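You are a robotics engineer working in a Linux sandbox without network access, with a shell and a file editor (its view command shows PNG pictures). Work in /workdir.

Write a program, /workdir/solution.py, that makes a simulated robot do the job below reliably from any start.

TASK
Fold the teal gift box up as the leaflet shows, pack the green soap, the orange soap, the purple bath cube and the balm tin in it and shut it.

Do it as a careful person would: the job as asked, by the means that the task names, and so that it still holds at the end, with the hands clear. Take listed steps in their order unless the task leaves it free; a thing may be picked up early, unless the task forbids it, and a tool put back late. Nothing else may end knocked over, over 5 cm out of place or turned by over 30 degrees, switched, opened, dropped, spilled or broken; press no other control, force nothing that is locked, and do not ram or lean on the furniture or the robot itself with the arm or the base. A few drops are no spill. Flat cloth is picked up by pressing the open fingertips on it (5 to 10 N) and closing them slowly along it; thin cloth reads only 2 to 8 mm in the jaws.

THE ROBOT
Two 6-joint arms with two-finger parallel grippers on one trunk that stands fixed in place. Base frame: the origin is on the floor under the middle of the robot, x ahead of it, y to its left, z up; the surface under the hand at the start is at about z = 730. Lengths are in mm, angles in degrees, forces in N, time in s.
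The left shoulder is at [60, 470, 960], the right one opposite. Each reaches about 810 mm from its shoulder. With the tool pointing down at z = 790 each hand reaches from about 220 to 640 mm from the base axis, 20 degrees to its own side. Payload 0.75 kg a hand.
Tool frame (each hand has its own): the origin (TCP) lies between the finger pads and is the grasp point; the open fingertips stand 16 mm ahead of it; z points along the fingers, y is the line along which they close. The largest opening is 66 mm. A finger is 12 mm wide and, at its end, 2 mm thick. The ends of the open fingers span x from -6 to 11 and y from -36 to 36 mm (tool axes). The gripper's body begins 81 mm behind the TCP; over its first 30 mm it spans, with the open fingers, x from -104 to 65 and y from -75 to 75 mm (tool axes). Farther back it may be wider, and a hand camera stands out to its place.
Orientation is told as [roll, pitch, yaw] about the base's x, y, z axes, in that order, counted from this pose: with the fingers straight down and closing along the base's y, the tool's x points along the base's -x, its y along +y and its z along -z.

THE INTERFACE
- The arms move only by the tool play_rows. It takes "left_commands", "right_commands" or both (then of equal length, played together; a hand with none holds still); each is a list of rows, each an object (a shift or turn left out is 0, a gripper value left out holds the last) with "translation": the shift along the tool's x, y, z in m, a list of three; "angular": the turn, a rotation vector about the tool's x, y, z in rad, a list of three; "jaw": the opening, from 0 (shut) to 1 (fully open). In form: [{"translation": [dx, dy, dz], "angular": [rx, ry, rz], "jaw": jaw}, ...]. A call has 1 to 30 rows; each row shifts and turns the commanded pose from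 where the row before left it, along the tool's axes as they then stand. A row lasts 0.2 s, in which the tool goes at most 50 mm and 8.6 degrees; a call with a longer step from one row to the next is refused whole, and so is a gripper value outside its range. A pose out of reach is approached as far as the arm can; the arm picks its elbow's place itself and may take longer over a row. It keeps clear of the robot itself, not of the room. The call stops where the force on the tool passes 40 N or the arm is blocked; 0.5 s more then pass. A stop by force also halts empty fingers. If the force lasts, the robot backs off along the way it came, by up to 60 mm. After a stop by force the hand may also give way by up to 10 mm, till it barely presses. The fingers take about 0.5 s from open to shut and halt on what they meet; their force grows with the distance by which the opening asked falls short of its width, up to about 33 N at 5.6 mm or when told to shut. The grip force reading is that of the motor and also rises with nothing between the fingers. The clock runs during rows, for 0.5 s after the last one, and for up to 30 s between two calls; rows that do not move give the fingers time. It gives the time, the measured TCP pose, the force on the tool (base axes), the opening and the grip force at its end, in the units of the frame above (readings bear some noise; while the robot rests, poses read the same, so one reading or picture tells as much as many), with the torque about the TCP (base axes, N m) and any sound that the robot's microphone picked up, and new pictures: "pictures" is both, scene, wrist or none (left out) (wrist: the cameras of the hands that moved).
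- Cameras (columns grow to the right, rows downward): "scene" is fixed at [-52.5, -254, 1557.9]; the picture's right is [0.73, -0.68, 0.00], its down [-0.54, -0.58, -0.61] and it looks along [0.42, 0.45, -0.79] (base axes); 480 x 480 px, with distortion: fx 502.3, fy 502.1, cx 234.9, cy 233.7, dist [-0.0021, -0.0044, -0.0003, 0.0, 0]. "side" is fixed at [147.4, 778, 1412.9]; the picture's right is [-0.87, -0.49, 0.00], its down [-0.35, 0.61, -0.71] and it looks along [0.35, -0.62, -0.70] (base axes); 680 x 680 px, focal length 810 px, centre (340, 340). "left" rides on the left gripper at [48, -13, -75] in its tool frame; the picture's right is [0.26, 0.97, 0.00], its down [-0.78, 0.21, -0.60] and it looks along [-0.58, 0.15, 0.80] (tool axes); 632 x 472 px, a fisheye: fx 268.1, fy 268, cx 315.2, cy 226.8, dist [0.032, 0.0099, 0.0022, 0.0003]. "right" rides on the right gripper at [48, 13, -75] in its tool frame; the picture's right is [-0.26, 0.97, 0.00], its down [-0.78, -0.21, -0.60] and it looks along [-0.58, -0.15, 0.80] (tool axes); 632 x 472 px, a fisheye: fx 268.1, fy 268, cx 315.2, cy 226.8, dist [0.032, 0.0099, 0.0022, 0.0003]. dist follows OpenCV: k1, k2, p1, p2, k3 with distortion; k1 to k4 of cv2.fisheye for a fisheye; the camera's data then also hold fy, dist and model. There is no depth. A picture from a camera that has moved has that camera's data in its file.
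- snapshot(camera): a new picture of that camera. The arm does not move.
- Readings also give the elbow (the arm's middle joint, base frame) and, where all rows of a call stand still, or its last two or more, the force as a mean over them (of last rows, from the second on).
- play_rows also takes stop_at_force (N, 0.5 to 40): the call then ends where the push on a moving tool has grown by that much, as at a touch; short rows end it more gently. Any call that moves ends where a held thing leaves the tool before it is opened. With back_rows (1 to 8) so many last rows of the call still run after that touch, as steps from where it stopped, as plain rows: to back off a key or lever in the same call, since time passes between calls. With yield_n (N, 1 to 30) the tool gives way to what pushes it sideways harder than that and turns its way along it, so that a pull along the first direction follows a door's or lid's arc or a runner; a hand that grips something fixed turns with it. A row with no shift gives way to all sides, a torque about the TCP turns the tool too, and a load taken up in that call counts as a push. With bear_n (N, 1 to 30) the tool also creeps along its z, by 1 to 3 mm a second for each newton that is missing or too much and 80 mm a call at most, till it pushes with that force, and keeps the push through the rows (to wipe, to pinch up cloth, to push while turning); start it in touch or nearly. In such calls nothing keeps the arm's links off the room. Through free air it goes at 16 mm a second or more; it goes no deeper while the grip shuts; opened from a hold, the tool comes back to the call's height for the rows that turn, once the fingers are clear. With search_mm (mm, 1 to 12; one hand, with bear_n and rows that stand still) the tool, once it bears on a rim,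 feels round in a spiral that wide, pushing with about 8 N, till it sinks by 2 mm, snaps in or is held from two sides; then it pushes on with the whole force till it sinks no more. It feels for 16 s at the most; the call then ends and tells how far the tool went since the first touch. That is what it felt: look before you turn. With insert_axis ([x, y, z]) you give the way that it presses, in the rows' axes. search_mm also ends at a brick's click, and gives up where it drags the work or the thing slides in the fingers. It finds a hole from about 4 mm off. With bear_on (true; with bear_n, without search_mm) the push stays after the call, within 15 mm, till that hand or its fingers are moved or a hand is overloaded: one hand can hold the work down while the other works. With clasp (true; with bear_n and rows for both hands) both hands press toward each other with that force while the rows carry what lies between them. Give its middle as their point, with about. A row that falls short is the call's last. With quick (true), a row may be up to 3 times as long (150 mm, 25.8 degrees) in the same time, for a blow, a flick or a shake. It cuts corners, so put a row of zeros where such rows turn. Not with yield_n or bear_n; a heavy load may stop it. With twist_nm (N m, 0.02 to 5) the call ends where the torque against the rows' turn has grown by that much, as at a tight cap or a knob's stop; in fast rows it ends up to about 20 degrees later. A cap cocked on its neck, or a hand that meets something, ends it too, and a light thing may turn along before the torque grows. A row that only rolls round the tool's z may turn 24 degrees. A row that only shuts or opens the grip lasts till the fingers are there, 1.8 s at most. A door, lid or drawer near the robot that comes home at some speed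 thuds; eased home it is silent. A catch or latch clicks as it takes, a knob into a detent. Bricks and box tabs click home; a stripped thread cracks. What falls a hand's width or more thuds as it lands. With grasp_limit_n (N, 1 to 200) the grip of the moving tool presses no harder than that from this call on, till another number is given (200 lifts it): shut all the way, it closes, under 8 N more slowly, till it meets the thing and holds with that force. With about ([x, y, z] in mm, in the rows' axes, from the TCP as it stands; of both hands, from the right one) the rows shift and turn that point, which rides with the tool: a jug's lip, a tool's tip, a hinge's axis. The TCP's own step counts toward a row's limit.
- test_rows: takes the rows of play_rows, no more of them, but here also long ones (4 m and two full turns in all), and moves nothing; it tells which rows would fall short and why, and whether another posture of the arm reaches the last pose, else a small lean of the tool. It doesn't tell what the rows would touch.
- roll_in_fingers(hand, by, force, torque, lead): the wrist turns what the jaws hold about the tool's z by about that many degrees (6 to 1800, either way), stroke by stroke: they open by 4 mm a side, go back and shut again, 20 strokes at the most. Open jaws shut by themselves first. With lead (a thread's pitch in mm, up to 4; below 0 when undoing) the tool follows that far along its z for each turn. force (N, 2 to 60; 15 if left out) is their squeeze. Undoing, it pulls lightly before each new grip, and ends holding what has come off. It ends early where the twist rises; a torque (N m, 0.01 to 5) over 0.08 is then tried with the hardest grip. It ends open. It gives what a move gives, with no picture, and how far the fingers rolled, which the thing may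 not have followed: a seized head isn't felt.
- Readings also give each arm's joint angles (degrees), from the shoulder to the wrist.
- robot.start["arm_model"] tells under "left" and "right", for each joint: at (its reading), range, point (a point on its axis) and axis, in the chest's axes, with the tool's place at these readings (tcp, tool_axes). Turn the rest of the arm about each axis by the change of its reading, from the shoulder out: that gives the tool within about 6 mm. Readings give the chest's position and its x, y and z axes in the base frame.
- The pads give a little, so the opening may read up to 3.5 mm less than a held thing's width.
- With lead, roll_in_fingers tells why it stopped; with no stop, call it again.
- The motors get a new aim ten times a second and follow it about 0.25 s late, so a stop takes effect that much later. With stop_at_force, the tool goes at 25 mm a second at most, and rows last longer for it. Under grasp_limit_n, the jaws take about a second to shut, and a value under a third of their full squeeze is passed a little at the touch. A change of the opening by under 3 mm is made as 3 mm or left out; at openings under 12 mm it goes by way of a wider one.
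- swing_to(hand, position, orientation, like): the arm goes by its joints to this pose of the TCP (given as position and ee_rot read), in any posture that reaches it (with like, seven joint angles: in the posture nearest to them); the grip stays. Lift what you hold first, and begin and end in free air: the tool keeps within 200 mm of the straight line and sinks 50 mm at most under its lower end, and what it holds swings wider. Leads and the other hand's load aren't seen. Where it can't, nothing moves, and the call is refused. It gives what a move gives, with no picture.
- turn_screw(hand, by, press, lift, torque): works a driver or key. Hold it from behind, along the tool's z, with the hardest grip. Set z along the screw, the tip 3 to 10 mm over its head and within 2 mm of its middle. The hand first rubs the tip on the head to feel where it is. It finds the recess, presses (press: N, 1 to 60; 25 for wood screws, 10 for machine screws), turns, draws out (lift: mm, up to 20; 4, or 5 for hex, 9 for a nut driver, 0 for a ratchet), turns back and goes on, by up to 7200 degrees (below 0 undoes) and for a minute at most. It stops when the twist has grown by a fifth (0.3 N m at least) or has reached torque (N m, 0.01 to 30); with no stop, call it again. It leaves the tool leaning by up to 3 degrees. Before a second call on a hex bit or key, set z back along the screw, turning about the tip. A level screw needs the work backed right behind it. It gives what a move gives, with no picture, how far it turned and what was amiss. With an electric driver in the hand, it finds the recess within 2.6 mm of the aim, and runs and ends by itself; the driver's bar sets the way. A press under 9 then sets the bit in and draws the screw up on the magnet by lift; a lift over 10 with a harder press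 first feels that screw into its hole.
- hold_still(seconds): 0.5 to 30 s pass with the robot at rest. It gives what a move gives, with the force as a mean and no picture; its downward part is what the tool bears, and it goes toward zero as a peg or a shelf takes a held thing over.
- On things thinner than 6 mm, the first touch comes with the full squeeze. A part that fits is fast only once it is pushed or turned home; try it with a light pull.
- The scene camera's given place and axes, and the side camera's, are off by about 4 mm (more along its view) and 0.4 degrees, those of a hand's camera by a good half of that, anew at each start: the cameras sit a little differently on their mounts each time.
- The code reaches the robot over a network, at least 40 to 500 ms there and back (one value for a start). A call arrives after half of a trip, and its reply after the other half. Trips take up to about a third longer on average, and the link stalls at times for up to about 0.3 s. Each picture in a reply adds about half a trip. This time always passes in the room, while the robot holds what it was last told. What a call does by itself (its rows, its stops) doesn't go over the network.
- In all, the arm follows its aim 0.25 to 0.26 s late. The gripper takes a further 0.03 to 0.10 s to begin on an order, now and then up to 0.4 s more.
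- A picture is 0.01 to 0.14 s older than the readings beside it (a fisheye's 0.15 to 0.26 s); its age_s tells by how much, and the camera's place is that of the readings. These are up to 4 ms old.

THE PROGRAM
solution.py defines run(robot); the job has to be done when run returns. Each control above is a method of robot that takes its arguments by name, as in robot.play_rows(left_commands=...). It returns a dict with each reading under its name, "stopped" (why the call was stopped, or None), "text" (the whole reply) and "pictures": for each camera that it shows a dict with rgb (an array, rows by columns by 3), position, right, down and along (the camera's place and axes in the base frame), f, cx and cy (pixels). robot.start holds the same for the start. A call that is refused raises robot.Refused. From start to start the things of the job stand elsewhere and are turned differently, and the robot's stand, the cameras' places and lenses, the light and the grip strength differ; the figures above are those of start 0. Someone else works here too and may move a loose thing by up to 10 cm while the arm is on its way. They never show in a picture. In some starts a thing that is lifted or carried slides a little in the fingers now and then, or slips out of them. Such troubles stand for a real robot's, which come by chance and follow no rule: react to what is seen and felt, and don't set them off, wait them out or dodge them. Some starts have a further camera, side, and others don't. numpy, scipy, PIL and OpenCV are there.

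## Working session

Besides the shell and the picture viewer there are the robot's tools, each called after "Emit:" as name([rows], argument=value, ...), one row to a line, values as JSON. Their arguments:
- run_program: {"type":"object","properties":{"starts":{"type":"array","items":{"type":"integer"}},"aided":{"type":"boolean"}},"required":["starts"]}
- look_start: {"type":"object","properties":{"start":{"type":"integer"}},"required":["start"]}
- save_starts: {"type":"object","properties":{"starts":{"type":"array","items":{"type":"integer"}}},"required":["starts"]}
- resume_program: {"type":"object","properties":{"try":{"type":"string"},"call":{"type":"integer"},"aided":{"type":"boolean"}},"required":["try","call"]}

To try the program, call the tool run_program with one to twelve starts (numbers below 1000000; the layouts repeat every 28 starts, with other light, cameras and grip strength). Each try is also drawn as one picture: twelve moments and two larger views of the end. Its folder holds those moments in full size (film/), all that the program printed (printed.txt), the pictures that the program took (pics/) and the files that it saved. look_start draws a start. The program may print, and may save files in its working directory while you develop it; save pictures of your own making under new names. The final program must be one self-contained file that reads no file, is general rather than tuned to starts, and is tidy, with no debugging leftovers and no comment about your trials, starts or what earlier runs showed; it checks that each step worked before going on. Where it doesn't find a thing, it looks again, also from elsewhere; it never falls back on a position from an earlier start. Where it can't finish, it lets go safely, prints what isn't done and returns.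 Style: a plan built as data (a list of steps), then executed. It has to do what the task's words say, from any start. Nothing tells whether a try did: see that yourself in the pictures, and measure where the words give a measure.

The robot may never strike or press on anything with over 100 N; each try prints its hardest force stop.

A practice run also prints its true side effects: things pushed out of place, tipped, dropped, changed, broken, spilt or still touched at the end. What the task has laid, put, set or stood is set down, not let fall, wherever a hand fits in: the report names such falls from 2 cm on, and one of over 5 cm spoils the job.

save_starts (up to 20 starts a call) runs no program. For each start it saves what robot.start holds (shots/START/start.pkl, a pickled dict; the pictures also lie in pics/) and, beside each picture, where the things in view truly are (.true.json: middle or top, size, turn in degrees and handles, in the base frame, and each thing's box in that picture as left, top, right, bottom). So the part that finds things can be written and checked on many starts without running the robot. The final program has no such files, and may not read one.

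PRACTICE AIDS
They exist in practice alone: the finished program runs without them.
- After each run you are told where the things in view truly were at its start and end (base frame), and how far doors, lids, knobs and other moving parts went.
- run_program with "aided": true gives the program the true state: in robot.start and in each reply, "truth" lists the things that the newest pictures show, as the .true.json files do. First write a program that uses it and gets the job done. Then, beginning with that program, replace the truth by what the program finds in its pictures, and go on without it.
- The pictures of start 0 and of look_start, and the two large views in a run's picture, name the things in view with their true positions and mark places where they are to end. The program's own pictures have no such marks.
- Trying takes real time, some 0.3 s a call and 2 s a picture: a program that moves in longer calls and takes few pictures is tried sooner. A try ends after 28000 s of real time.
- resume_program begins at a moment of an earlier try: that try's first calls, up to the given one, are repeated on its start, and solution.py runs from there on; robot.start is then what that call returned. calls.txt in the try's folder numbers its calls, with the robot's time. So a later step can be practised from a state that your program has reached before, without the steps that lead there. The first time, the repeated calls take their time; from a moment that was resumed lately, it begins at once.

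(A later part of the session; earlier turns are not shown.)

```bash
cd /workdir; grep -A34 '^def shut' dev/old/skills3.py | cut -c1-260; grep -n 'shut' runs/040*/printed.txt | head -3; tail -24 runs/040*/printed.txt | cut -c1-220; ls runs/03[6-9]*/solution.py; grep -l 'shut(' runs/0[23]*/solution.py
```

```text
def shut(g,s=48,yaw=0,PHI=112):
    w=g.world; a=w.angle('back wall'); B=w.box()
    def push(ab,r,off):
        p=vec(s,59.6,0)+polar(53.9,min(ab,90))+polar(r,ab)+polar(off,ab-90)
        return B@tool(*p,yaw,0,np.interp(ab,(45,90,140),(50,50,44)))
    g.travel(L,shift(0,35,0)@push(a,105,25),jaw=0,height=TABLE+220); g.move(L,push(a,105,25)); g.say('behind')
    g.follow(L,[push(x,np.interp(x,(50,80,140),(105,90,67)),np.interp(x,(40,90,140),(14,3,1))) for x in [a]+list(steps(a,140,5))],hold=1); g.say('140')
    S=lambda th,d,x:B@straddle(g,th,d,x,s,yaw=yaw)
    ws=[14,28,42,56,66]; g.follow(L,[S(50,-4,x) for x in ws],jaw=ws,hold=1); g.say('open')
    D=[(d,66) for d in(2,8,14)]+[span(p) for p in steps(50,PHI,8)]
    g.follow(L,[S(50,d,x) for d,x in D],jaw=[x for d,x in D],hold=1); g.say('folded')
    d,x=D[-1]
    for t0,t1 in((50,62),(62,71)): g.follow(L,[S(t,d,x) for t in steps(t0,t1,3)],hold=1); g.say(f'in {t1}')
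    g.follow(L,[S(71,d-6,x+10)]+[S(71,e,x+12) for e in steps(d-6,-4,6)],jaw=x+12,hold=1); g.say('rolled back'); x+=12
    g.move(R,shift(z=6)@g.goal(R),step=3); g.move(R,shift(0,-40,40)@g.goal(R)); g.say('holder gone')
    g.follow(L,[S(t,-4,x) for t in steps(71,91,4)],hold=2); g.say('shut')
    g.move(L,shift(z=5)@g.goal(L),step=2); g.move(L,shift(0,60,90)@g.goal(L)); g.say('away'); pause(g,20); g.say('later')
42:670 t1032 shut: [ 57.9 -36.7  63.1] [-3.5 -0.6 -0.2] err[-0.1 -1.5  8.1] F[-10.   6.   9.] w56.2 g0.1 | rs=90 ls=90 rfe=90 (lfe=90) rbe=90 (lbe=87) fw=90 wt=90 iw=90 (bw=40) lid=95 (flap=96) rlw=89 llw=89 box 337 153 751 y-7 t11
!! 612 stopped in row 13 (left hand): the held thing left the tool; the commanded pose is now the measured one {}
614 t945 rolled 48 D18 want w47: [-0.6 -0.3 17.5] [47.4  0.5  0.5] err[-0.5  1.5 -0.7] F[-11.   9.  21.] w41.4 g0.1 | rs=89 ls=89 (rfe=90) (lfe=90) rbe=84 lbe=86 (fw=90) (wt=90) (iw=89) flap=91 rlw=90 llw=90 box 444 166 
619 t949 released: [ 3.5  8.3 82.1] [23.8 -0.5  0. ] err[3.4 1.  1.7] F[ 9. -5. -3.] w65.9 g0.1 | rs=89 ls=89 (rfe=90) (lfe=90) rbe=84 lbe=86 (fw=90) (wt=90) (iw=89) flap=48 rlw=90 llw=90 box 446 160 731 y2 t0
## saved c619 call 619
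slide (340, 205) [346.5 200.7  -4.3] rs=89 ls=89 rfe=90 (lfe=90) rbe=84 lbe=86 fw=90 wt=90 iw=89 (flap=48) (rlw=90) (llw=90) box 344 206 731 y-4 t0
## saved l call 626
632 t975 hold: [-69.7 -54.1  57.5] [-46.  -11.3 172.8] err[0.3 1.8 3. ] F[-1. -4. 15.] w0.0 g20.1 | (rs=89) ls=89 rfe=90 (lfe=90) rbe=84 lbe=86 fw=90 wt=90 iw=89 (flap=48) (rlw=90) llw=90 box 344 206 731 y-4 t0
638 t985 pinched: [ 85.6 180.5  29.5] [ 0.2 42.4 90. ] err[-1.7 -2.4 -0.7] F[-1.  3.  7.] w1.5 g13.5 | (rs=89) ls=89 (rfe=90) lfe=90 rbe=84 lbe=86 fw=90 wt=90 iw=89 flap=47 rlw=88 (llw=90) box 344 206 731 y-4 t0
640 t988 back 35: [ 84.3 144.2  93.1] [ 0.6 11.1 90.1] err[-2.9  1.1 -2.6] F[-2.  1. -8.] w1.1 g13.4 | (rs=89) ls=89 (rfe=90) lfe=90 rbe=86 lbe=86 fw=90 wt=90 iw=89 lid=-2 flap=47 rlw=90 (llw=90) box 344 207 731 y-4 t0
642 t991 back 89: [ 86.6  35.7 124.2] [ -0.1 -37.5  90.4] err[-0.7  4.   0.2] F[-9. 11.  0.] w1.1 g13.4 | rs=89 ls=89 (rfe=90) lfe=90 rbe=90 (lbe=86) fw=90 wt=90 iw=89 lid=-5 flap=47 rlw=88 (llw=90) box 345 206 731 y-5 t
648 t1001 let go: [ 85.4 118.8 166.3] [ 0.  -1.  89.9] err[-1.9  1.6 -1.3] F[-2.  2. -6.] w26.3 g0.0 | (rs=89) ls=89 rfe=90 lfe=90 (rbe=90) lbe=87 fw=90 wt=90 iw=89 flap=47 rlw=90 (llw=90) box 344 207 731 y-5 t0
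bw 39.79711836642993
## saved m call 650
653 t1010 behind: [ 57.1 196.5  82.2] [-50.8   0.1  -0.2] err[-0.9 -1.2 -0.3] F[11.  3. -6.] w0.0 g20.3 | (rs=89) ls=89 rfe=90 (lfe=90) (rbe=90) lbe=87 fw=90 wt=90 iw=89 bw=40 flap=47 rlw=90 (llw=90) box 344 207 731 y-5 
655 t1016 140: [ 57.    9.7 100.6] [-44.2  -0.   -0.3] err[-1.   0.8  2.9] F[-8.  4.  4.] w0.0 g19.9 | rs=89 ls=89 (rfe=90) (lfe=90) rbe=90 (lbe=87) fw=90 wt=90 iw=89 (bw=40) lid=48 flap=47 rlw=90 llw=90 box 344 207 731 
657 t1018 open: [ 56.6 -12.7 119.5] [-43.7   0.2  -0.1] err[-1.4  2.1 -0.7] F[-1.  3. -5.] w65.9 g0.1 | rs=89 ls=89 rfe=90 (lfe=90) (rbe=90) (lbe=87) fw=90 wt=90 iw=89 (bw=40) lid=50 flap=47 rlw=90 llw=90 box 344 207 731
659 t1021 folded: [ 56.2 -13.5 101.7] [-4.2 -0.1 -0.2] err[-1.8 -0.4  2.9] F[-8.  6.  2.] w44.4 g1.0 | rs=89 ls=89 rfe=90 (lfe=90) (rbe=90) (lbe=87) fw=90 wt=91 iw=89 (bw=40) lid=59 flap=94 rlw=90 llw=90 box 344 207 731 
661 t1023 in 62: [ 56.1 -22.   86.2] [ 7.9 -0.6  0.1] err[-1.9 -1.2  3.4] F[-9.  7.  2.] w44.4 g0.8 | rs=89 ls=89 rfe=90 (lfe=90) (rbe=90) (lbe=87) fw=90 wt=91 iw=89 (bw=40) lid=68 flap=96 rlw=90 llw=90 box 344 207 731 y
663 t1025 in 71: [ 56.7 -25.3  72.3] [17.1 -0.2 -0. ] err[-1.3 -1.   2.5] F[-10.   7.   2.] w44.4 g0.6 | rs=89 ls=89 rfe=90 (lfe=90) (rbe=90) (lbe=87) fw=90 wt=91 iw=89 (bw=40) lid=75 flap=99 rlw=89 llw=89 box 344 207 73
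665 t1027 rolled back: [ 56.9 -28.2  85.6] [-22.7   0.3  -0.2] err[-1.1  0.9 -1.7] F[10. -5. -3.] w56.2 g0.1 | rs=89 ls=89 rfe=90 (lfe=90) (rbe=90) (lbe=87) fw=90 wt=91 iw=89 (bw=40) lid=77 flap=97 rlw=89 llw=89 box 344 
668 t1029 holder gone: [ 57.  -28.4  86.5] [-22.9   0.2   0. ] err[-1.   0.6 -0.8] F[ 8. -5. -3.] w56.2 g0.1 | rs=89 ls=89 (rfe=90) (lfe=90) rbe=89 (lbe=87) fw=90 wt=90 iw=89 (bw=40) lid=78 flap=96 rlw=89 llw=89 box 339 
670 t1032 shut: [ 57.9 -36.7  63.1] [-3.5 -0.6 -0.2] err[-0.1 -1.5  8.1] F[-10.   6.   9.] w56.2 g0.1 | rs=90 ls=90 rfe=90 (lfe=90) rbe=90 (lbe=87) fw=90 wt=90 iw=90 (bw=40) lid=95 (flap=96) rlw=89 llw=89 box 337 153 751
673 t1034 away: [ 51.6  25.6 148.1] [-2.6  0.1  0. ] err[-1.5  0.9 -1.9] F[ 9. -6. -2.] w56.2 g0.0 | (rs=90) ls=90 rfe=90 (lfe=90) rbe=90 lbe=90 fw=90 wt=90 iw=90 (bw=40) lid=95 flap=84 (rlw=89) llw=89 box 342 142 751 y-
675 t1055 later: [ 50.2  28.1 150.9] [-2.5  0.2  0. ] err[-2.9  3.4  0.9] F[ 4. -2. -1.] w56.2 g0.0 | (rs=90) ls=90 rfe=90 (lfe=90) rbe=90 lbe=90 fw=90 wt=90 iw=90 (bw=40) lid=95 flap=84 (rlw=89) llw=89 box 340 143 754 y
runs/036_start19/solution.py
runs/037_start19/solution.py
runs/038_start19/solution.py
runs/039_start19/solution.py
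runs/038_start19/solution.py
runs/039_start19/solution.py
```

```bash
cd /workdir; grep -E 'rolled back|holder gone|shut:|away:' runs/03[89]*/printed.txt runs/040*/printed.txt | sed -E 's/rs=.*iw=[0-9)]+//' | cut -c6-220; for s in 2 13; do echo == $s; python3 dev/tr.py 043_$s | awk '$1>225 && $1<560' | cut -c1-170; done
```

```text
039_start19/printed.txt:681 t1017 rolled back: [ 57.5 -28.6  85.9] [-22.8   0.   -0. ] err[-0.5  0.4 -1.3] F[10. -6. -4.] w55.9 g0.0 |  bw=8 (lid=-1) (flap=98) rlw=88 (llw=1) box 344 205 731 y-1 t0
039_start19/printed.txt:    g.move(R,shift(z=6)@g.goal(R),step=3); g.move(R,shift(0,-40,40)@g.goal(R)); g.say('holder gone')
040_start19/printed.txt:665 t1027 rolled back: [ 56.9 -28.2  85.6] [-22.7   0.3  -0.2] err[-1.1  0.9 -1.7] F[10. -5. -3.] w56.2 g0.1 |  (bw=40) lid=77 flap=97 rlw=89 llw=89 box 344 207 731 y-5 t0
040_start19/printed.txt:668 t1029 holder gone: [ 57.  -28.4  86.5] [-22.9   0.2   0. ] err[-1.   0.6 -0.8] F[ 8. -5. -3.] w56.2 g0.1 |  (bw=40) lid=78 flap=96 rlw=89 llw=89 box 339 147 751 y-5 t16
040_start19/printed.txt:670 t1032 shut: [ 57.9 -36.7  63.1] [-3.5 -0.6 -0.2] err[-0.1 -1.5  8.1] F[-10.   6.   9.] w56.2 g0.1 |  (bw=40) lid=95 (flap=96) rlw=89 llw=89 box 337 153 751 y-7 t11
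040_start19/printed.txt:673 t1034 away: [ 51.6  25.6 148.1] [-2.6  0.1  0. ] err[-1.5  0.9 -1.9] F[ 9. -6. -2.] w56.2 g0.0 | ( (bw=40) lid=95 flap=84 (rlw=89) llw=89 box 342 142 751 y-5 t18
== 2
263 ## front | fw=20/23 iw=24/23~3 @341 197 -1
278 ## front | iw=74~3 @343 201 -1
302 FAILED Failed("the inner wall wasn't caught") ['fold_front:1547', 'roll_over:1478']
309 look l inspect 0.65 rs=86/73 ls=85/74 fw=61 wt=12/2~11 iw=79/69~9 @342 206 -3 err[2.9 1. 1.8] MISS
309 ## front | rs=86/73 ls=85/74 wt=12/2~11 iw=79/69~9 @342 206 -3
311 look l hold_base>hold>approach 0.43 LOST rs=86/73 ls=85/74 wt=12/2~11 iw=79/69~9 @342 206 -3 err[2.9 1. 1.8]
313 look l hold>approach>inspect 0.66 rs=86/73 ls=85/74 wt=10/2~10 iw=81/69~9 @341 207 -3 err[2.1 1.8 1.6] MISS
315 look l hold_base>hold>approach 0.55 LOST rs=86/73 ls=85/74 wt=10/2~10 iw=81/69~9 @341 207 -3 err[2.1 1.8 1.6]
323 look r roll_over>approach 0.00 LOST rs=86/73 ls=85/74 wt=10/2~10 iw=81/69~9 @341 207 -3 err[1.1 1.8 1.6]
329 FAILED Failed('the right hand is held off its place') ['fold_front:1547', 'roll_over:1461', 'settle']
336 look l inspect 0.63 rs=85/73 ls=85/74 wt=9/2~10 iw=82/69~9 @334 213 -3 err[3.2 0.5 2. ] MISS
336 ## front | rs=85/73 ls=85/74 wt=9/2~10 iw=82/69~9 @334 213 -3
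338 look l carry>pinch>approach 0.32 LOST rs=85/73 wt=9/2~10 iw=82/69~9 @334 213 -3 err[3.2 0.5 2. ]
340 look l pinch>approach>inspect 0.70 rs=85/73 ls=85/74 wt=7/2~10 iw=84/69~9 @331 213 -4 err[-0.2 0.9 1.3] MISS
342 look l carry>pinch>approach 0.00 LOST rs=85/73 wt=7/2~10 iw=84/69~9 @331 213 -4 err[-0.2 0.9 1.3]
347 FAILED Failed('the left hand is held off its place') ['fold_front:1540', 'make_room:1152', 'carry:1137', 'pinch:1052', 'settle']
351 look l inspect 0.31 LOST rs=85/42 wt=7/2~10 iw=84/69~9 @331 213 -4 err[35.8 -15.1 5.3]
353 look l inspect 0.73 rs=85/42 wt=4/2~11 iw=82/69~10 @294 230 -8 err[-1.2 2.4 0.8] MISS
353 ## front | rs=85/42 wt=4/2~11 iw=82/69~10 @294 230 -8
355 look l carry>pinch>approach 0.00 LOST rs=85/42 wt=4/2~11 iw=82/69~10 @294 230 -8 err[-1.2 2.4 0.8]
357 look l pinch>approach>inspect 0.68 rs=85/42 ls=85/74 wt=0/2~11 iw=85/69~10 @293 228 -8 err[-2.5 0.4 0.9] MISS
359 look l carry>pinch>approach 0.00 LOST rs=85/42 wt=0/2~11 iw=85/69~10 @293 228 -8 err[-2.5 0.4 0.9]
371 look l make_room>inspect 0.67 rs=86/42 ls=85/74 wt=-2/2~11 iw=88/69~10 @319 215 -4 err[-1.5 0.1 1.1] MISS
373 look l carry>pinch>approach 0.00 LOST rs=86/42 wt=-2/2~11 iw=88/69~10 @319 215 -4 err[-1.5 0.1 1.1]
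375 look l pinch>approach>inspect 0.69 rs=85/42 ls=85/74 wt=-5/2~11 iw=90/69~10 @319 216 -4 err[-2.4 0.5 0.9] MISS
377 look l carry>pinch>approach 0.00 LOST rs=85/42 wt=-5/2~11 iw=90/69~10 @319 216 -4 err[-2.4 0.5 0.9]
389 look l make_room>inspect 0.67 rs=86/42 ls=85/74 wt=-8/2~10 iw=93/69~9 @322 214 -3 err[-1.7 0.3 0.6] MISS
391 look l carry>pinch>approach 0.00 LOST rs=86/42 wt=-8/2~10 iw=93/69~9 @322 214 -3 err[-1.7 0.3 0.6]
393 look l pinch>approach>inspect 0.68 rs=86/42 ls=85/74 wt=-11/2~10 iw=95/69~9 @322 215 -4 err[-2.3 0.6 0.4] MISS
395 look l carry>pinch>approach 0.00 LOST rs=86/42 wt=-11/2~10 iw=95/69~9 @322 215 -4 err[-2.3 0.6 0.4]
404 look l make_room>inspect 0.66 rs=86/42 ls=85/74 wt=-13/2~10 iw=98/69~9 @326 214 -3 err[-1.3 0.6 1.1] MISS
406 look l hold_base>hold>approach 0.41 LOST rs=86/42 ls=85/74 wt=-13/2~10 iw=98/69~9 @326 214 -3 err[-1.3 0.6 1.1]
408 look l hold>approach>inspect 0.69 rs=86/42 ls=85/74 wt=-17/2~9 iw=100/69~9 @325 214 -3 err[-2.3 1.2 0.8] MISS
410 look l hold_base>hold>approach 0.41 LOST rs=86/42 ls=85/74 wt=-17/2~9 iw=100/69~9 @325 214 -3 err[-2.3 1.2 0.8]
415 look r roll_over>approach 0.49 LOST rs=86/42 ls=85/74 wt=-17/2~9 iw=100/69~9 @325 214 -3 err[-4.3 3.2 0.8]
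430 FAILED Failed("the inner wall wasn't caught") ['fold_front:1547', 'roll_over:1478']
437 look l inspect 0.81 rs=86/53 ls=85/80 wt=8/2~10 iw=70/74~9 @321 228 -5 err[-2.9 1.6 0.6] MISS
437 ## front | rs=86/53 ls=85/80 wt=8/2~10 iw=70/74~9 @321 228 -5
439 look l carry>pinch>approach 0.13 LOST rs=86/53 wt=8/2~10 iw=70/74~9 @321 228 -5 err[-2.9 1.6 0.6]
441 look l pinch>approach>inspect 0.80 rs=86/53 ls=85/80 wt=5/2~10 iw=72/74~9 @321 228 -5 err[-3. 1.8 0.6] MISS
443 look l carry>pinch>approach 0.00 LOST rs=86/53 wt=5/2~10 iw=72/74~9 @321 228 -5 err[-3. 1.8 0.6]
454 look l make_room>inspect 0.56 rs=85/52 ls=85/80 wt=4~10 iw=73~9 @335 223 -2 err[1.4 0.2 1.5] MISS
456 look l carry>pinch>approach 0.00 LOST rs=85/52 wt=4~10 iw=73~9 @335 223 -2 err[1.4 0.2 1.5]
458 look l pinch>approach>inspect 0.79 rs=85/52 ls=85/80 wt=1~10 iw=75/74~9 @330 224 -4 err[-3.6 1.3 0.3] MISS
460 look l carry>pinch>approach 0.11 LOST rs=85/52 wt=1~10 iw=75/74~9 @330 224 -4 err[-3.6 1.3 0.3]
472 look l make_room>inspect 0.61 rs=85/50 ls=85/80 wt=-0/2~10 iw=77/74~9 @335 223 -3 err[0.9 0.1 1.3] MISS
474 look l carry>pinch>approach 0.00 LOST rs=85/50 wt=-0/2~10 iw=77/74~9 @335 223 -3 err[0.9 0.1 1.3]
476 look l pinch>approach>inspect 0.78 rs=85/50 ls=85/80 wt=-2/2~10 iw=79/74~9 @331 224 -4 err[-3.4 1. 0.3] MISS
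478 look l carry>pinch>approach 0.21 LOST rs=85/50 wt=-2/2~10 iw=79/74~9 @331 224 -4 err[-3.4 1. 0.3]
488 look l make_room>inspect 0.40 LOST rs=85/50 ls=85/80 wt=-2/2~10 iw=79/74~9 @343 199 0 err[8.5 -24.4 4.1]
490 look l make_room>inspect 0.78 rs=85/50 ls=85/80 wt=-5/2~11 iw=80/74~10 @331 225 -4 err[-2.5 2. 0.2] MISS
492 look l carry>pinch>approach 0.30 LOST rs=85/50 wt=-5/2~11 iw=80/74~10 @331 225 -4 err[-2.5 2. 0.2]
494 look l pinch>approach>inspect 0.80 rs=84/50 ls=85/80 wt=-8/2~11 iw=84/74~10 @330 225 -4 err[-3.6 1.7 0.3] MISS
496 look l carry>pinch>approach 0.08 LOST rs=84/50 wt=-8/2~11 iw=84/74~10 @330 225 -4 err[-3.6 1.7 0.3]
506 look l make_room>inspect 0.39 LOST rs=85/50 ls=85/80 wt=-8/2~11 iw=84/74~10 @343 200 -0 err[9.1 -23.5 3.8]
508 look l make_room>inspect 0.78 rs=85/50 ls=85/80 wt=-11/2~11 iw=86/74~11 @331 225 -4 err[-2.7 1.9 0.2] MISS
508 FAILED Failed("the box doesn't stay where it is put") ['fold_front:1540', 'make_room:1154']
510 look l inspect 0.80 rs=85/50 ls=85/80 wt=-15/2~11 iw=90/74~10 @331 225 -4 err[-3.3 1.8 0.2] MISS
510 ## front | rs=85/50 ls=85/80 wt=-15/2~11 iw=90/74~10 @331 225 -4
512 look l carry>pinch>approach 0.33 LOST rs=85/50 wt=-15/2~11 iw=90/74~10 @331 225 -4 err[-3.3 1.8 0.2]
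514 look l pinch>approach>inspect 0.81 rs=85/50 ls=85/80 wt=-19/2~11 iw=94/74~10 @330 225 -4 err[-3.5 1.6 0.3] MISS
516 look l carry>pinch>approach 0.09 LOST rs=85/50 wt=-19/2~11 iw=94/74~10 @330 225 -4 err[-3.5 1.6 0.3]
526 look l make_room>inspect 0.36 LOST rs=85/50 ls=85/80 wt=-19/2~11 iw=94/74~10 @342 200 -0 err[7.5 -23.1 4. ]
528 look l make_room>inspect 0.77 rs=85/50 ls=85/80 wt=-22/2~11 iw=97/74~11 @331 225 -4 err[-2.6 2.3 0.2] MISS
530 look l carry>pinch>approach 0.09 LOST rs=85/50 wt=-22/2~11 iw=97/74~11 @331 225 -4 err[-2.6 2.3 0.2]
532 look l pinch>approach>inspect 0.81 rs=84/50 ls=85/80 wt=-26/2~11 iw=101/74~10 @330 225 -4 err[-3.5 1.8 0.3] MISS
534 look l carry>pinch>approach 0.10 LOST rs=84/50 wt=-26/2~11 iw=101/74~10 @330 225 -4 err[-3.5 1.8 0.3]
545 look l make_room>inspect 0.43 LOST rs=85/50 ls=85/80 wt=-26/2~11 iw=101/74~10 @341 198 0 err[7.2 -24.8 4.4]
547 look l make_room>inspect 0.77 rs=85/50 ls=85/80 wt=-29/2~11 iw=103/74~11 @331 225 -4 err[-2.6 2.2 0.3] MISS
549 look l carry>pinch>approach 0.11 LOST rs=85/50 wt=-29/2~11 iw=103/74~11 @331 225 -4 err[-2.6 2.2 0.3]
551 look l pinch>approach>inspect 0.80 rs=85/50 ls=85/80 wt=-33/2~11 iw=107/74~10 @331 225 -4 err[-3.4 1.5 0.3] MISS
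553 look l carry>pinch>approach 0.07 LOST rs=85/50 wt=-33/2~11 iw=107/74~10 @331 225 -4 err[-3.4 1.5 0.3]
== 13
236 look r acquaint_right:1191 0.55 LOST @364 243 -0 err[10.3 -4.9 -0.4]
238 look r hold>approach 0.48 LOST @364 243 -0 err[10.3 -4.9 -0.4]
286 ## the last ear | rfe=88 rbe=86/88 lbe=88 @367 241 -1
314 ## front | lfe=86~12 @370 242 -1
330 ## front | lfe=92/87 iw=5 @370 249 -2
345 ## front | @372 258 -2
360 ## front | @371 265 -2
375 ## front | @372 274 -2
389 ## front | iw=15/17 @373 282 -4
404 ## front | iw=21/24~3 @373 295 -4
440 ## front | fw=22/24 iw=26~3 @337 208 -0
455 ## front | iw=74~3 @338 205 -1
480 FAILED Failed("the inner wall wasn't caught") ['fold_front:1547', 'roll_over:1478']
487 ## front | fw=50 wt=12/18~10 iw=85/79~9 @324 185 3
507 FAILED Failed('the left hand is held off its place') ['fold_front:1547', 'roll_over:1455', 'hold_base:1370', 'hold:1020', 'settle']
511 ## front | lfe=88 wt=8/18~9 iw=89/79~8 @342 201 0
521 look r roll_over>approach 0.71 wt=-5/18~6 iw=101/79~5 @344 200 -0 err[7. -2.3 -1.2] MISS
527 FAILED Failed('the right hand is held off its place') ['fold_front:1547', 'roll_over:1461', 'settle']
534 look l inspect 0.90 wt=-5/18~5 iw=101/78~5 @342 206 -0 err[9.8 -4.5 -1.1] MISS
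534 ## front | wt=-5/18~5 iw=101/78~5 @342 206 -0
536 look l hold_base>hold>approach 0.89 wt=-5/18~5 iw=101/78~5 @341 205 0 err[9.2 -5.3 -1. ] MISS
542 L roll_over>hold_base>hold:1021 5 [-1 25 3][0 26 89] e[-1 0 3] F[-1 -1 1] w0.1 !! r4 force on the tool passed its limit at 42
545 look r roll_over>approach 0.73 wt=-5/18~5 iw=101/78~4 @345 200 0 err[4.7 -3.5 -1. ] MISS
```

```bash
cd /workdir; ls; wc -l src/*.py; ls dev; ls -d *start* tries 2>/dev/null | head
```

```text
dev
geo.py
pics
runs
shots
solution.py
src
start0
summ.py
  158 src/a_geometry.py
  100 src/b_blank.py
  105 src/c_picture.py
  216 src/d_world.py
  289 src/e_motion.py
   74 src/f_survey.py
  237 src/g_handling.py
  450 src/h_folding.py
  156 src/i_packing.py
   66 src/z_plan.py
 1851 total
__pycache__
all.sh
base.py
build.py
calib.py
cam.py
draw.py
ed.py
kin.py
levers.py
lib.py
mock.py
model.py
old
pr.sh
rig.py
sheet.py
src_old
tail.py
tops.py
tr.py
why.py
zones.py
start0
```

```bash
cd /workdir; cat src/a_geometry.py src/b_blank.py
```

```text
import re
import time
from itertools import product

import cv2
import numpy as np
from scipy.spatial.transform import Rotation

X, Y, Z = np.eye(3)
TABLE = 730.0
HANDS = LEFT, RIGHT = "left", "right"


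def vec(*values):
    return np.array(values, float)


def norm(v):
    return np.linalg.norm(v, axis=-1)


def sin(degrees):
    return np.sin(np.radians(degrees))


def cos(degrees):
    return np.cos(np.radians(degrees))


def polar(radius, degrees):
    """A point in the plane across the x axis, at an angle from y toward z."""
    return radius * vec(0, cos(degrees), sin(degrees))


def shift(x=0.0, y=0.0, z=0.0):
    pose = np.eye(4)
    pose[:3, 3] = x, y, z
    return pose


def turn(axis, degrees=None, about=None):
    """Rotation about an axis through a point; with no angle, the axis is a rotation vector in degrees."""
    size = float(np.linalg.norm(axis))
    pose = np.eye(4)
    if size < 1e-12:
        return pose
    x, y, z = np.asarray(axis, float) / size
    angle = np.radians(size if degrees is None else degrees)
    cross = np.array([[0, -z, y], [z, 0, -x], [-y, x, 0]])
    pose[:3, :3] += np.sin(angle) * cross + (1 - np.cos(angle)) * cross @ cross
    if about is not None:
        pose[:3, 3] = about - pose[:3, :3] @ about
    return pose


def frame(axes, origin):
    """Pose from three nearly orthogonal axes and an origin."""
    u, _, v = np.linalg.svd(np.array(axes, float).T)
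    pose = shift(*origin)
    pose[:3, :3] = u @ v
    return pose


def inverse(pose):
    out = np.eye(4)
    out[:3, :3] = pose[:3, :3].T
    out[:3, 3] = -pose[:3, :3].T @ pose[:3, 3]
    return out


def apply(pose, points):
    return np.asarray(points, float) @ pose[:3, :3].T + pose[:3, 3]


def difference(a, b):
    """Shift (mm) and rotation vector (degrees) that take pose a to pose b."""
    return b[:3, 3] - a[:3, 3], Rotation.from_matrix(b[:3, :3] @ a[:3, :3].T).as_rotvec(degrees=True)


def displaced(pose, move, spin=(0, 0, 0)):
    return shift(*move) @ turn(spin, about=pose[:3, 3]) @ pose


def line(a, b, step=30.0, swing=6.0):
    """Evenly spaced poses after a, up to b."""
    move, spin = difference(a, b)
    count = int(np.ceil(max(norm(move) / step, norm(spin) / swing, 1e-6)))
    return [displaced(a, move * k / count, spin * k / count) for k in range(1, count + 1)]


def steps(first, last, size):
    """Evenly spaced values after first, up to last."""
    return np.linspace(first, last, int(np.ceil(max(abs(last - first) / size, 1e-6))) + 1)[1:]


def wrap(degrees):
    return (degrees + 180.0) % 360.0 - 180.0


DOWN = turn(Y, 180)
TIP = shift(3.5, 0, 16)
JOINTS = [0, 1, 3, 4, 5, 6]


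def tool(x, y, z, yaw=0.0, lean_x=0.0, lean_y=0.0):
    """Fingertips at a point, pointing down, turned by yaw and with the wrist leaning toward x and y."""
    return shift(x, y, z) @ turn((-lean_y, lean_x, 0)) @ turn(Z, yaw) @ DOWN


class Chain:
    """Kinematics of one arm, from joint angles in degrees to the frame between the fingertips."""

    def __init__(self, model, chest):
        self.at = vec(*model["at"])[JOINTS]
        self.points = np.array(model["point"])[JOINTS] + chest
        self.axes = np.array(model["axis"])[JOINTS]
        self.axes /= norm(self.axes)[:, None]
        self.limits = np.array(model["range"])[JOINTS]
        self.tip = frame(model["tool_axes"], model["tcp"] + chest) @ TIP
        self.shoulder = self.points[1]

    def forward(self, q):
        pose, points, axes = np.eye(4), [], []
        for point, axis, angle in zip(self.points, self.axes, q - self.at):
            points.append(apply(pose, point))
            axes.append(pose[:3, :3] @ axis)
            pose = pose @ turn(axis, angle, point)
        return pose @ self.tip, np.array(points), np.array(axes)

    def solve(self, goal, q=None):
        """Joint angles for a pose, near q or in the ordinary posture, and what is left of the distance."""
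        fresh = q is None
        q = self.seed(goal) if fresh else q.copy()
        for _ in range(25):
            pose, points, axes = self.forward(q)
            move, spin = difference(pose, goal)
            error = np.r_[move, 3.5 * spin]
            if norm(error) < 0.02:
                break
            slope = np.hstack([np.radians(np.cross(axes, pose[:3, 3] - points)), 3.5 * axes]).T
            change = np.linalg.solve(slope.T @ slope + 0.006 * np.eye(6), slope.T @ error)
            q += change * min(1.0, 25.0 / np.abs(change).max())
        if fresh:
            q[5] = wrap(q[5])
        return q, norm(error)

    def seed(self, goal):
        q = vec(self.at[0], 35, 85, 0, 60, 0)
        now = self.forward(q)[0][:3, 3] - self.shoulder
        wanted = apply(goal, (0, 0, -216)) - self.shoulder
        q[0] += self.axes[0, 2] * wrap(np.degrees(np.arctan2(wanted[1], wanted[0]) - np.arctan2(now[1], now[0])))
        pose, _, axes = self.forward(q)
        q[5] = np.degrees(np.arctan2(np.cross(pose[:3, 0], goal[:3, 0]) @ axes[5], pose[:3, 0] @ goal[:3, 0]))
        return q

    def margin(self, q):
        """Degrees left before the nearest joint limit or the wrist's straight posture."""
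        return min((q - self.limits[:, 0]).min(), (self.limits[:, 1] - q).min(), q[4] - 10, q[2] - 16)
CARD = 1.5


def mirrored(outline):
    return [(-x, y) for x, y in outline][::-1]


def symmetric(outline):
    return outline + mirrored(outline)


SIDE = [(91, -57.2), (145, -57.2), (145, 57.2), (91, 57.2)]
BACK_EAR = [(93.7, 57.2), (143.5, 57.2), (143.5, 96), (133.5, 116.3), (93.7, 116.3)]
FRONT_EAR = [(x, -y) for x, y in BACK_EAR][::-1]
WING = [(87.3, 119), (96, 120.5), (105, 126.3), (115, 137), (125, 152.3), (134.5, 170.5), (134.5, 202.5), (87.3, 220.5)]

# The blank laid flat, seen from its inside: x along the base, y toward the lid.
# Each panel has its parent, a point on its crease, the crease's axis and its outline.
PANELS = {
    "base": (None, (0, 0), (1, 0), symmetric([(91, -59.6), (91, 59.6)])),
    "right side": ("base", (91, 0), (0, -1), SIDE),
    "left side": ("base", (-91, 0), (0, 1), mirrored(SIDE)),
    "right front ear": ("right side", (118, -57.2), (-1, 0), FRONT_EAR),
    "left front ear": ("left side", (-118, -57.2), (-1, 0), mirrored(FRONT_EAR)),
    "right back ear": ("right side", (118, 57.2), (1, 0), BACK_EAR),
    "left back ear": ("left side", (-118, 57.2), (1, 0), mirrored(BACK_EAR)),
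    "front wall": ("base", (0, -59.6), (-1, 0), symmetric([(91.5, -113.5), (91.5, -59.6)])),
    "wall top": ("front wall", (0, -113.5), (-1, 0), symmetric([(89, -118.4), (89, -113.5)])),
    "inner wall": ("wall top", (0, -118.4), (-1, 0), symmetric([(86, -171.5), (88.7, -118.4)])),
    "back wall": ("base", (0, 59.6), (1, 0), symmetric([(91, 59.6), (91, 113.5)])),
    "lid": ("back wall", (0, 113.5), (1, 0), symmetric([(87.3, 113.5), (87.3, 225.2)])),
    "lid flap": ("lid", (0, 225.2), (1, 0), symmetric([(83, 225.2), (72, 272)])),
    "right lid wing": ("lid", (87.3, 186.5), (0, -1), WING),
    "left lid wing": ("lid", (-87.3, 186.5), (0, 1), mirrored(WING)),
}
NAMES = list(PANELS)
INDEX = {name: i for i, name in enumerate(NAMES)}
PARENT = [INDEX.get(PANELS[name][0]) for name in NAMES]
# A crease's frame has x along the crease, y toward the panel and z out of the parent's inside face.
CREASE = [frame([(*axis, 0), (-axis[1], axis[0], 0), Z], (*point, 0)) for _, point, axis, _ in PANELS.values()]

LENGTH = {name: apply(inverse(CREASE[INDEX[name]]), [(x, y, 0) for x, y in PANELS[name][3]])[:, 1].max() for name in NAMES}


def carried_by():
    """For each panel, which creases move it."""
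    table = np.eye(len(NAMES), dtype=bool)
    for i in range(1, len(NAMES)):
        table[i] |= table[PARENT[i]]
    return table[:, 1:]


def borders():
    """Per panel its bounding lines; and points along all outlines, with their outward normals and panels."""
    lines = np.zeros((len(NAMES), 8, 3))
    lines[:, :, 2] = -1e3
    points, normals, owners = [], [], []
    for i, name in enumerate(NAMES):
        outline = np.array(PANELS[name][3], float)
        for j, (a, b) in enumerate(zip(outline, np.roll(outline, -1, 0))):
            normal = vec(b[1] - a[1], a[0] - b[0]) / norm(b - a)
            lines[i, j] = *normal, -normal @ a
            count = max(1, int(norm(b - a) / 5))
            for k in range(count):
                x, y = a + (b - a) * (k + 0.5) / count
                if y < -171 and 30 < abs(x) < 71:
                    if not 37 < abs(x) < 64:
                        continue
                    y -= 2.3
                points.append((x, y, 0))
                normals.append((*normal, 0))
                owners.append(i)
    return lines, np.array(points), np.array(normals), np.array(owners)


CARRIED = carried_by()
BOUNDS, EDGE_POINTS, EDGE_NORMALS, EDGE_OWNERS = borders()


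def placed_panels(base, angles):
    """For each panel, the pose that takes flat coordinates to the room."""
    poses = [base]
    for i in range(1, len(NAMES)):
        poses.append(poses[PARENT[i]] @ turn(CREASE[i][:3, 0], angles[i - 1], CREASE[i][:3, 3]))
    return np.array(poses)


def cast(poses, origin, rays, chosen=slice(None)):
    """How far along each ray each panel is met; infinite where it is missed."""
    poses, bounds = poses[chosen], BOUNDS[chosen]
    start = np.einsum("pji,pj->pi", poses[:, :3, :3], origin - poses[:, :3, 3])
    way = rays @ poses[:, :3, :3]
    depth = -start[:, None, 2] / np.where(np.abs(way[..., 2]) < 1e-9, 1e-9, way[..., 2])
    hit = start[:, None, :2] + depth[..., None] * way[..., :2]
    outside = (hit @ bounds[:, :, :2].transpose(0, 2, 1) + bounds[:, None, :, 2]).max(2)
    return np.where((outside < 0) & (depth > 0), depth, np.inf)


def edge_points(poses):
    return np.einsum("nij,nj->ni", poses[EDGE_OWNERS, :3, :3], EDGE_POINTS) + poses[EDGE_OWNERS, :3, 3]
```

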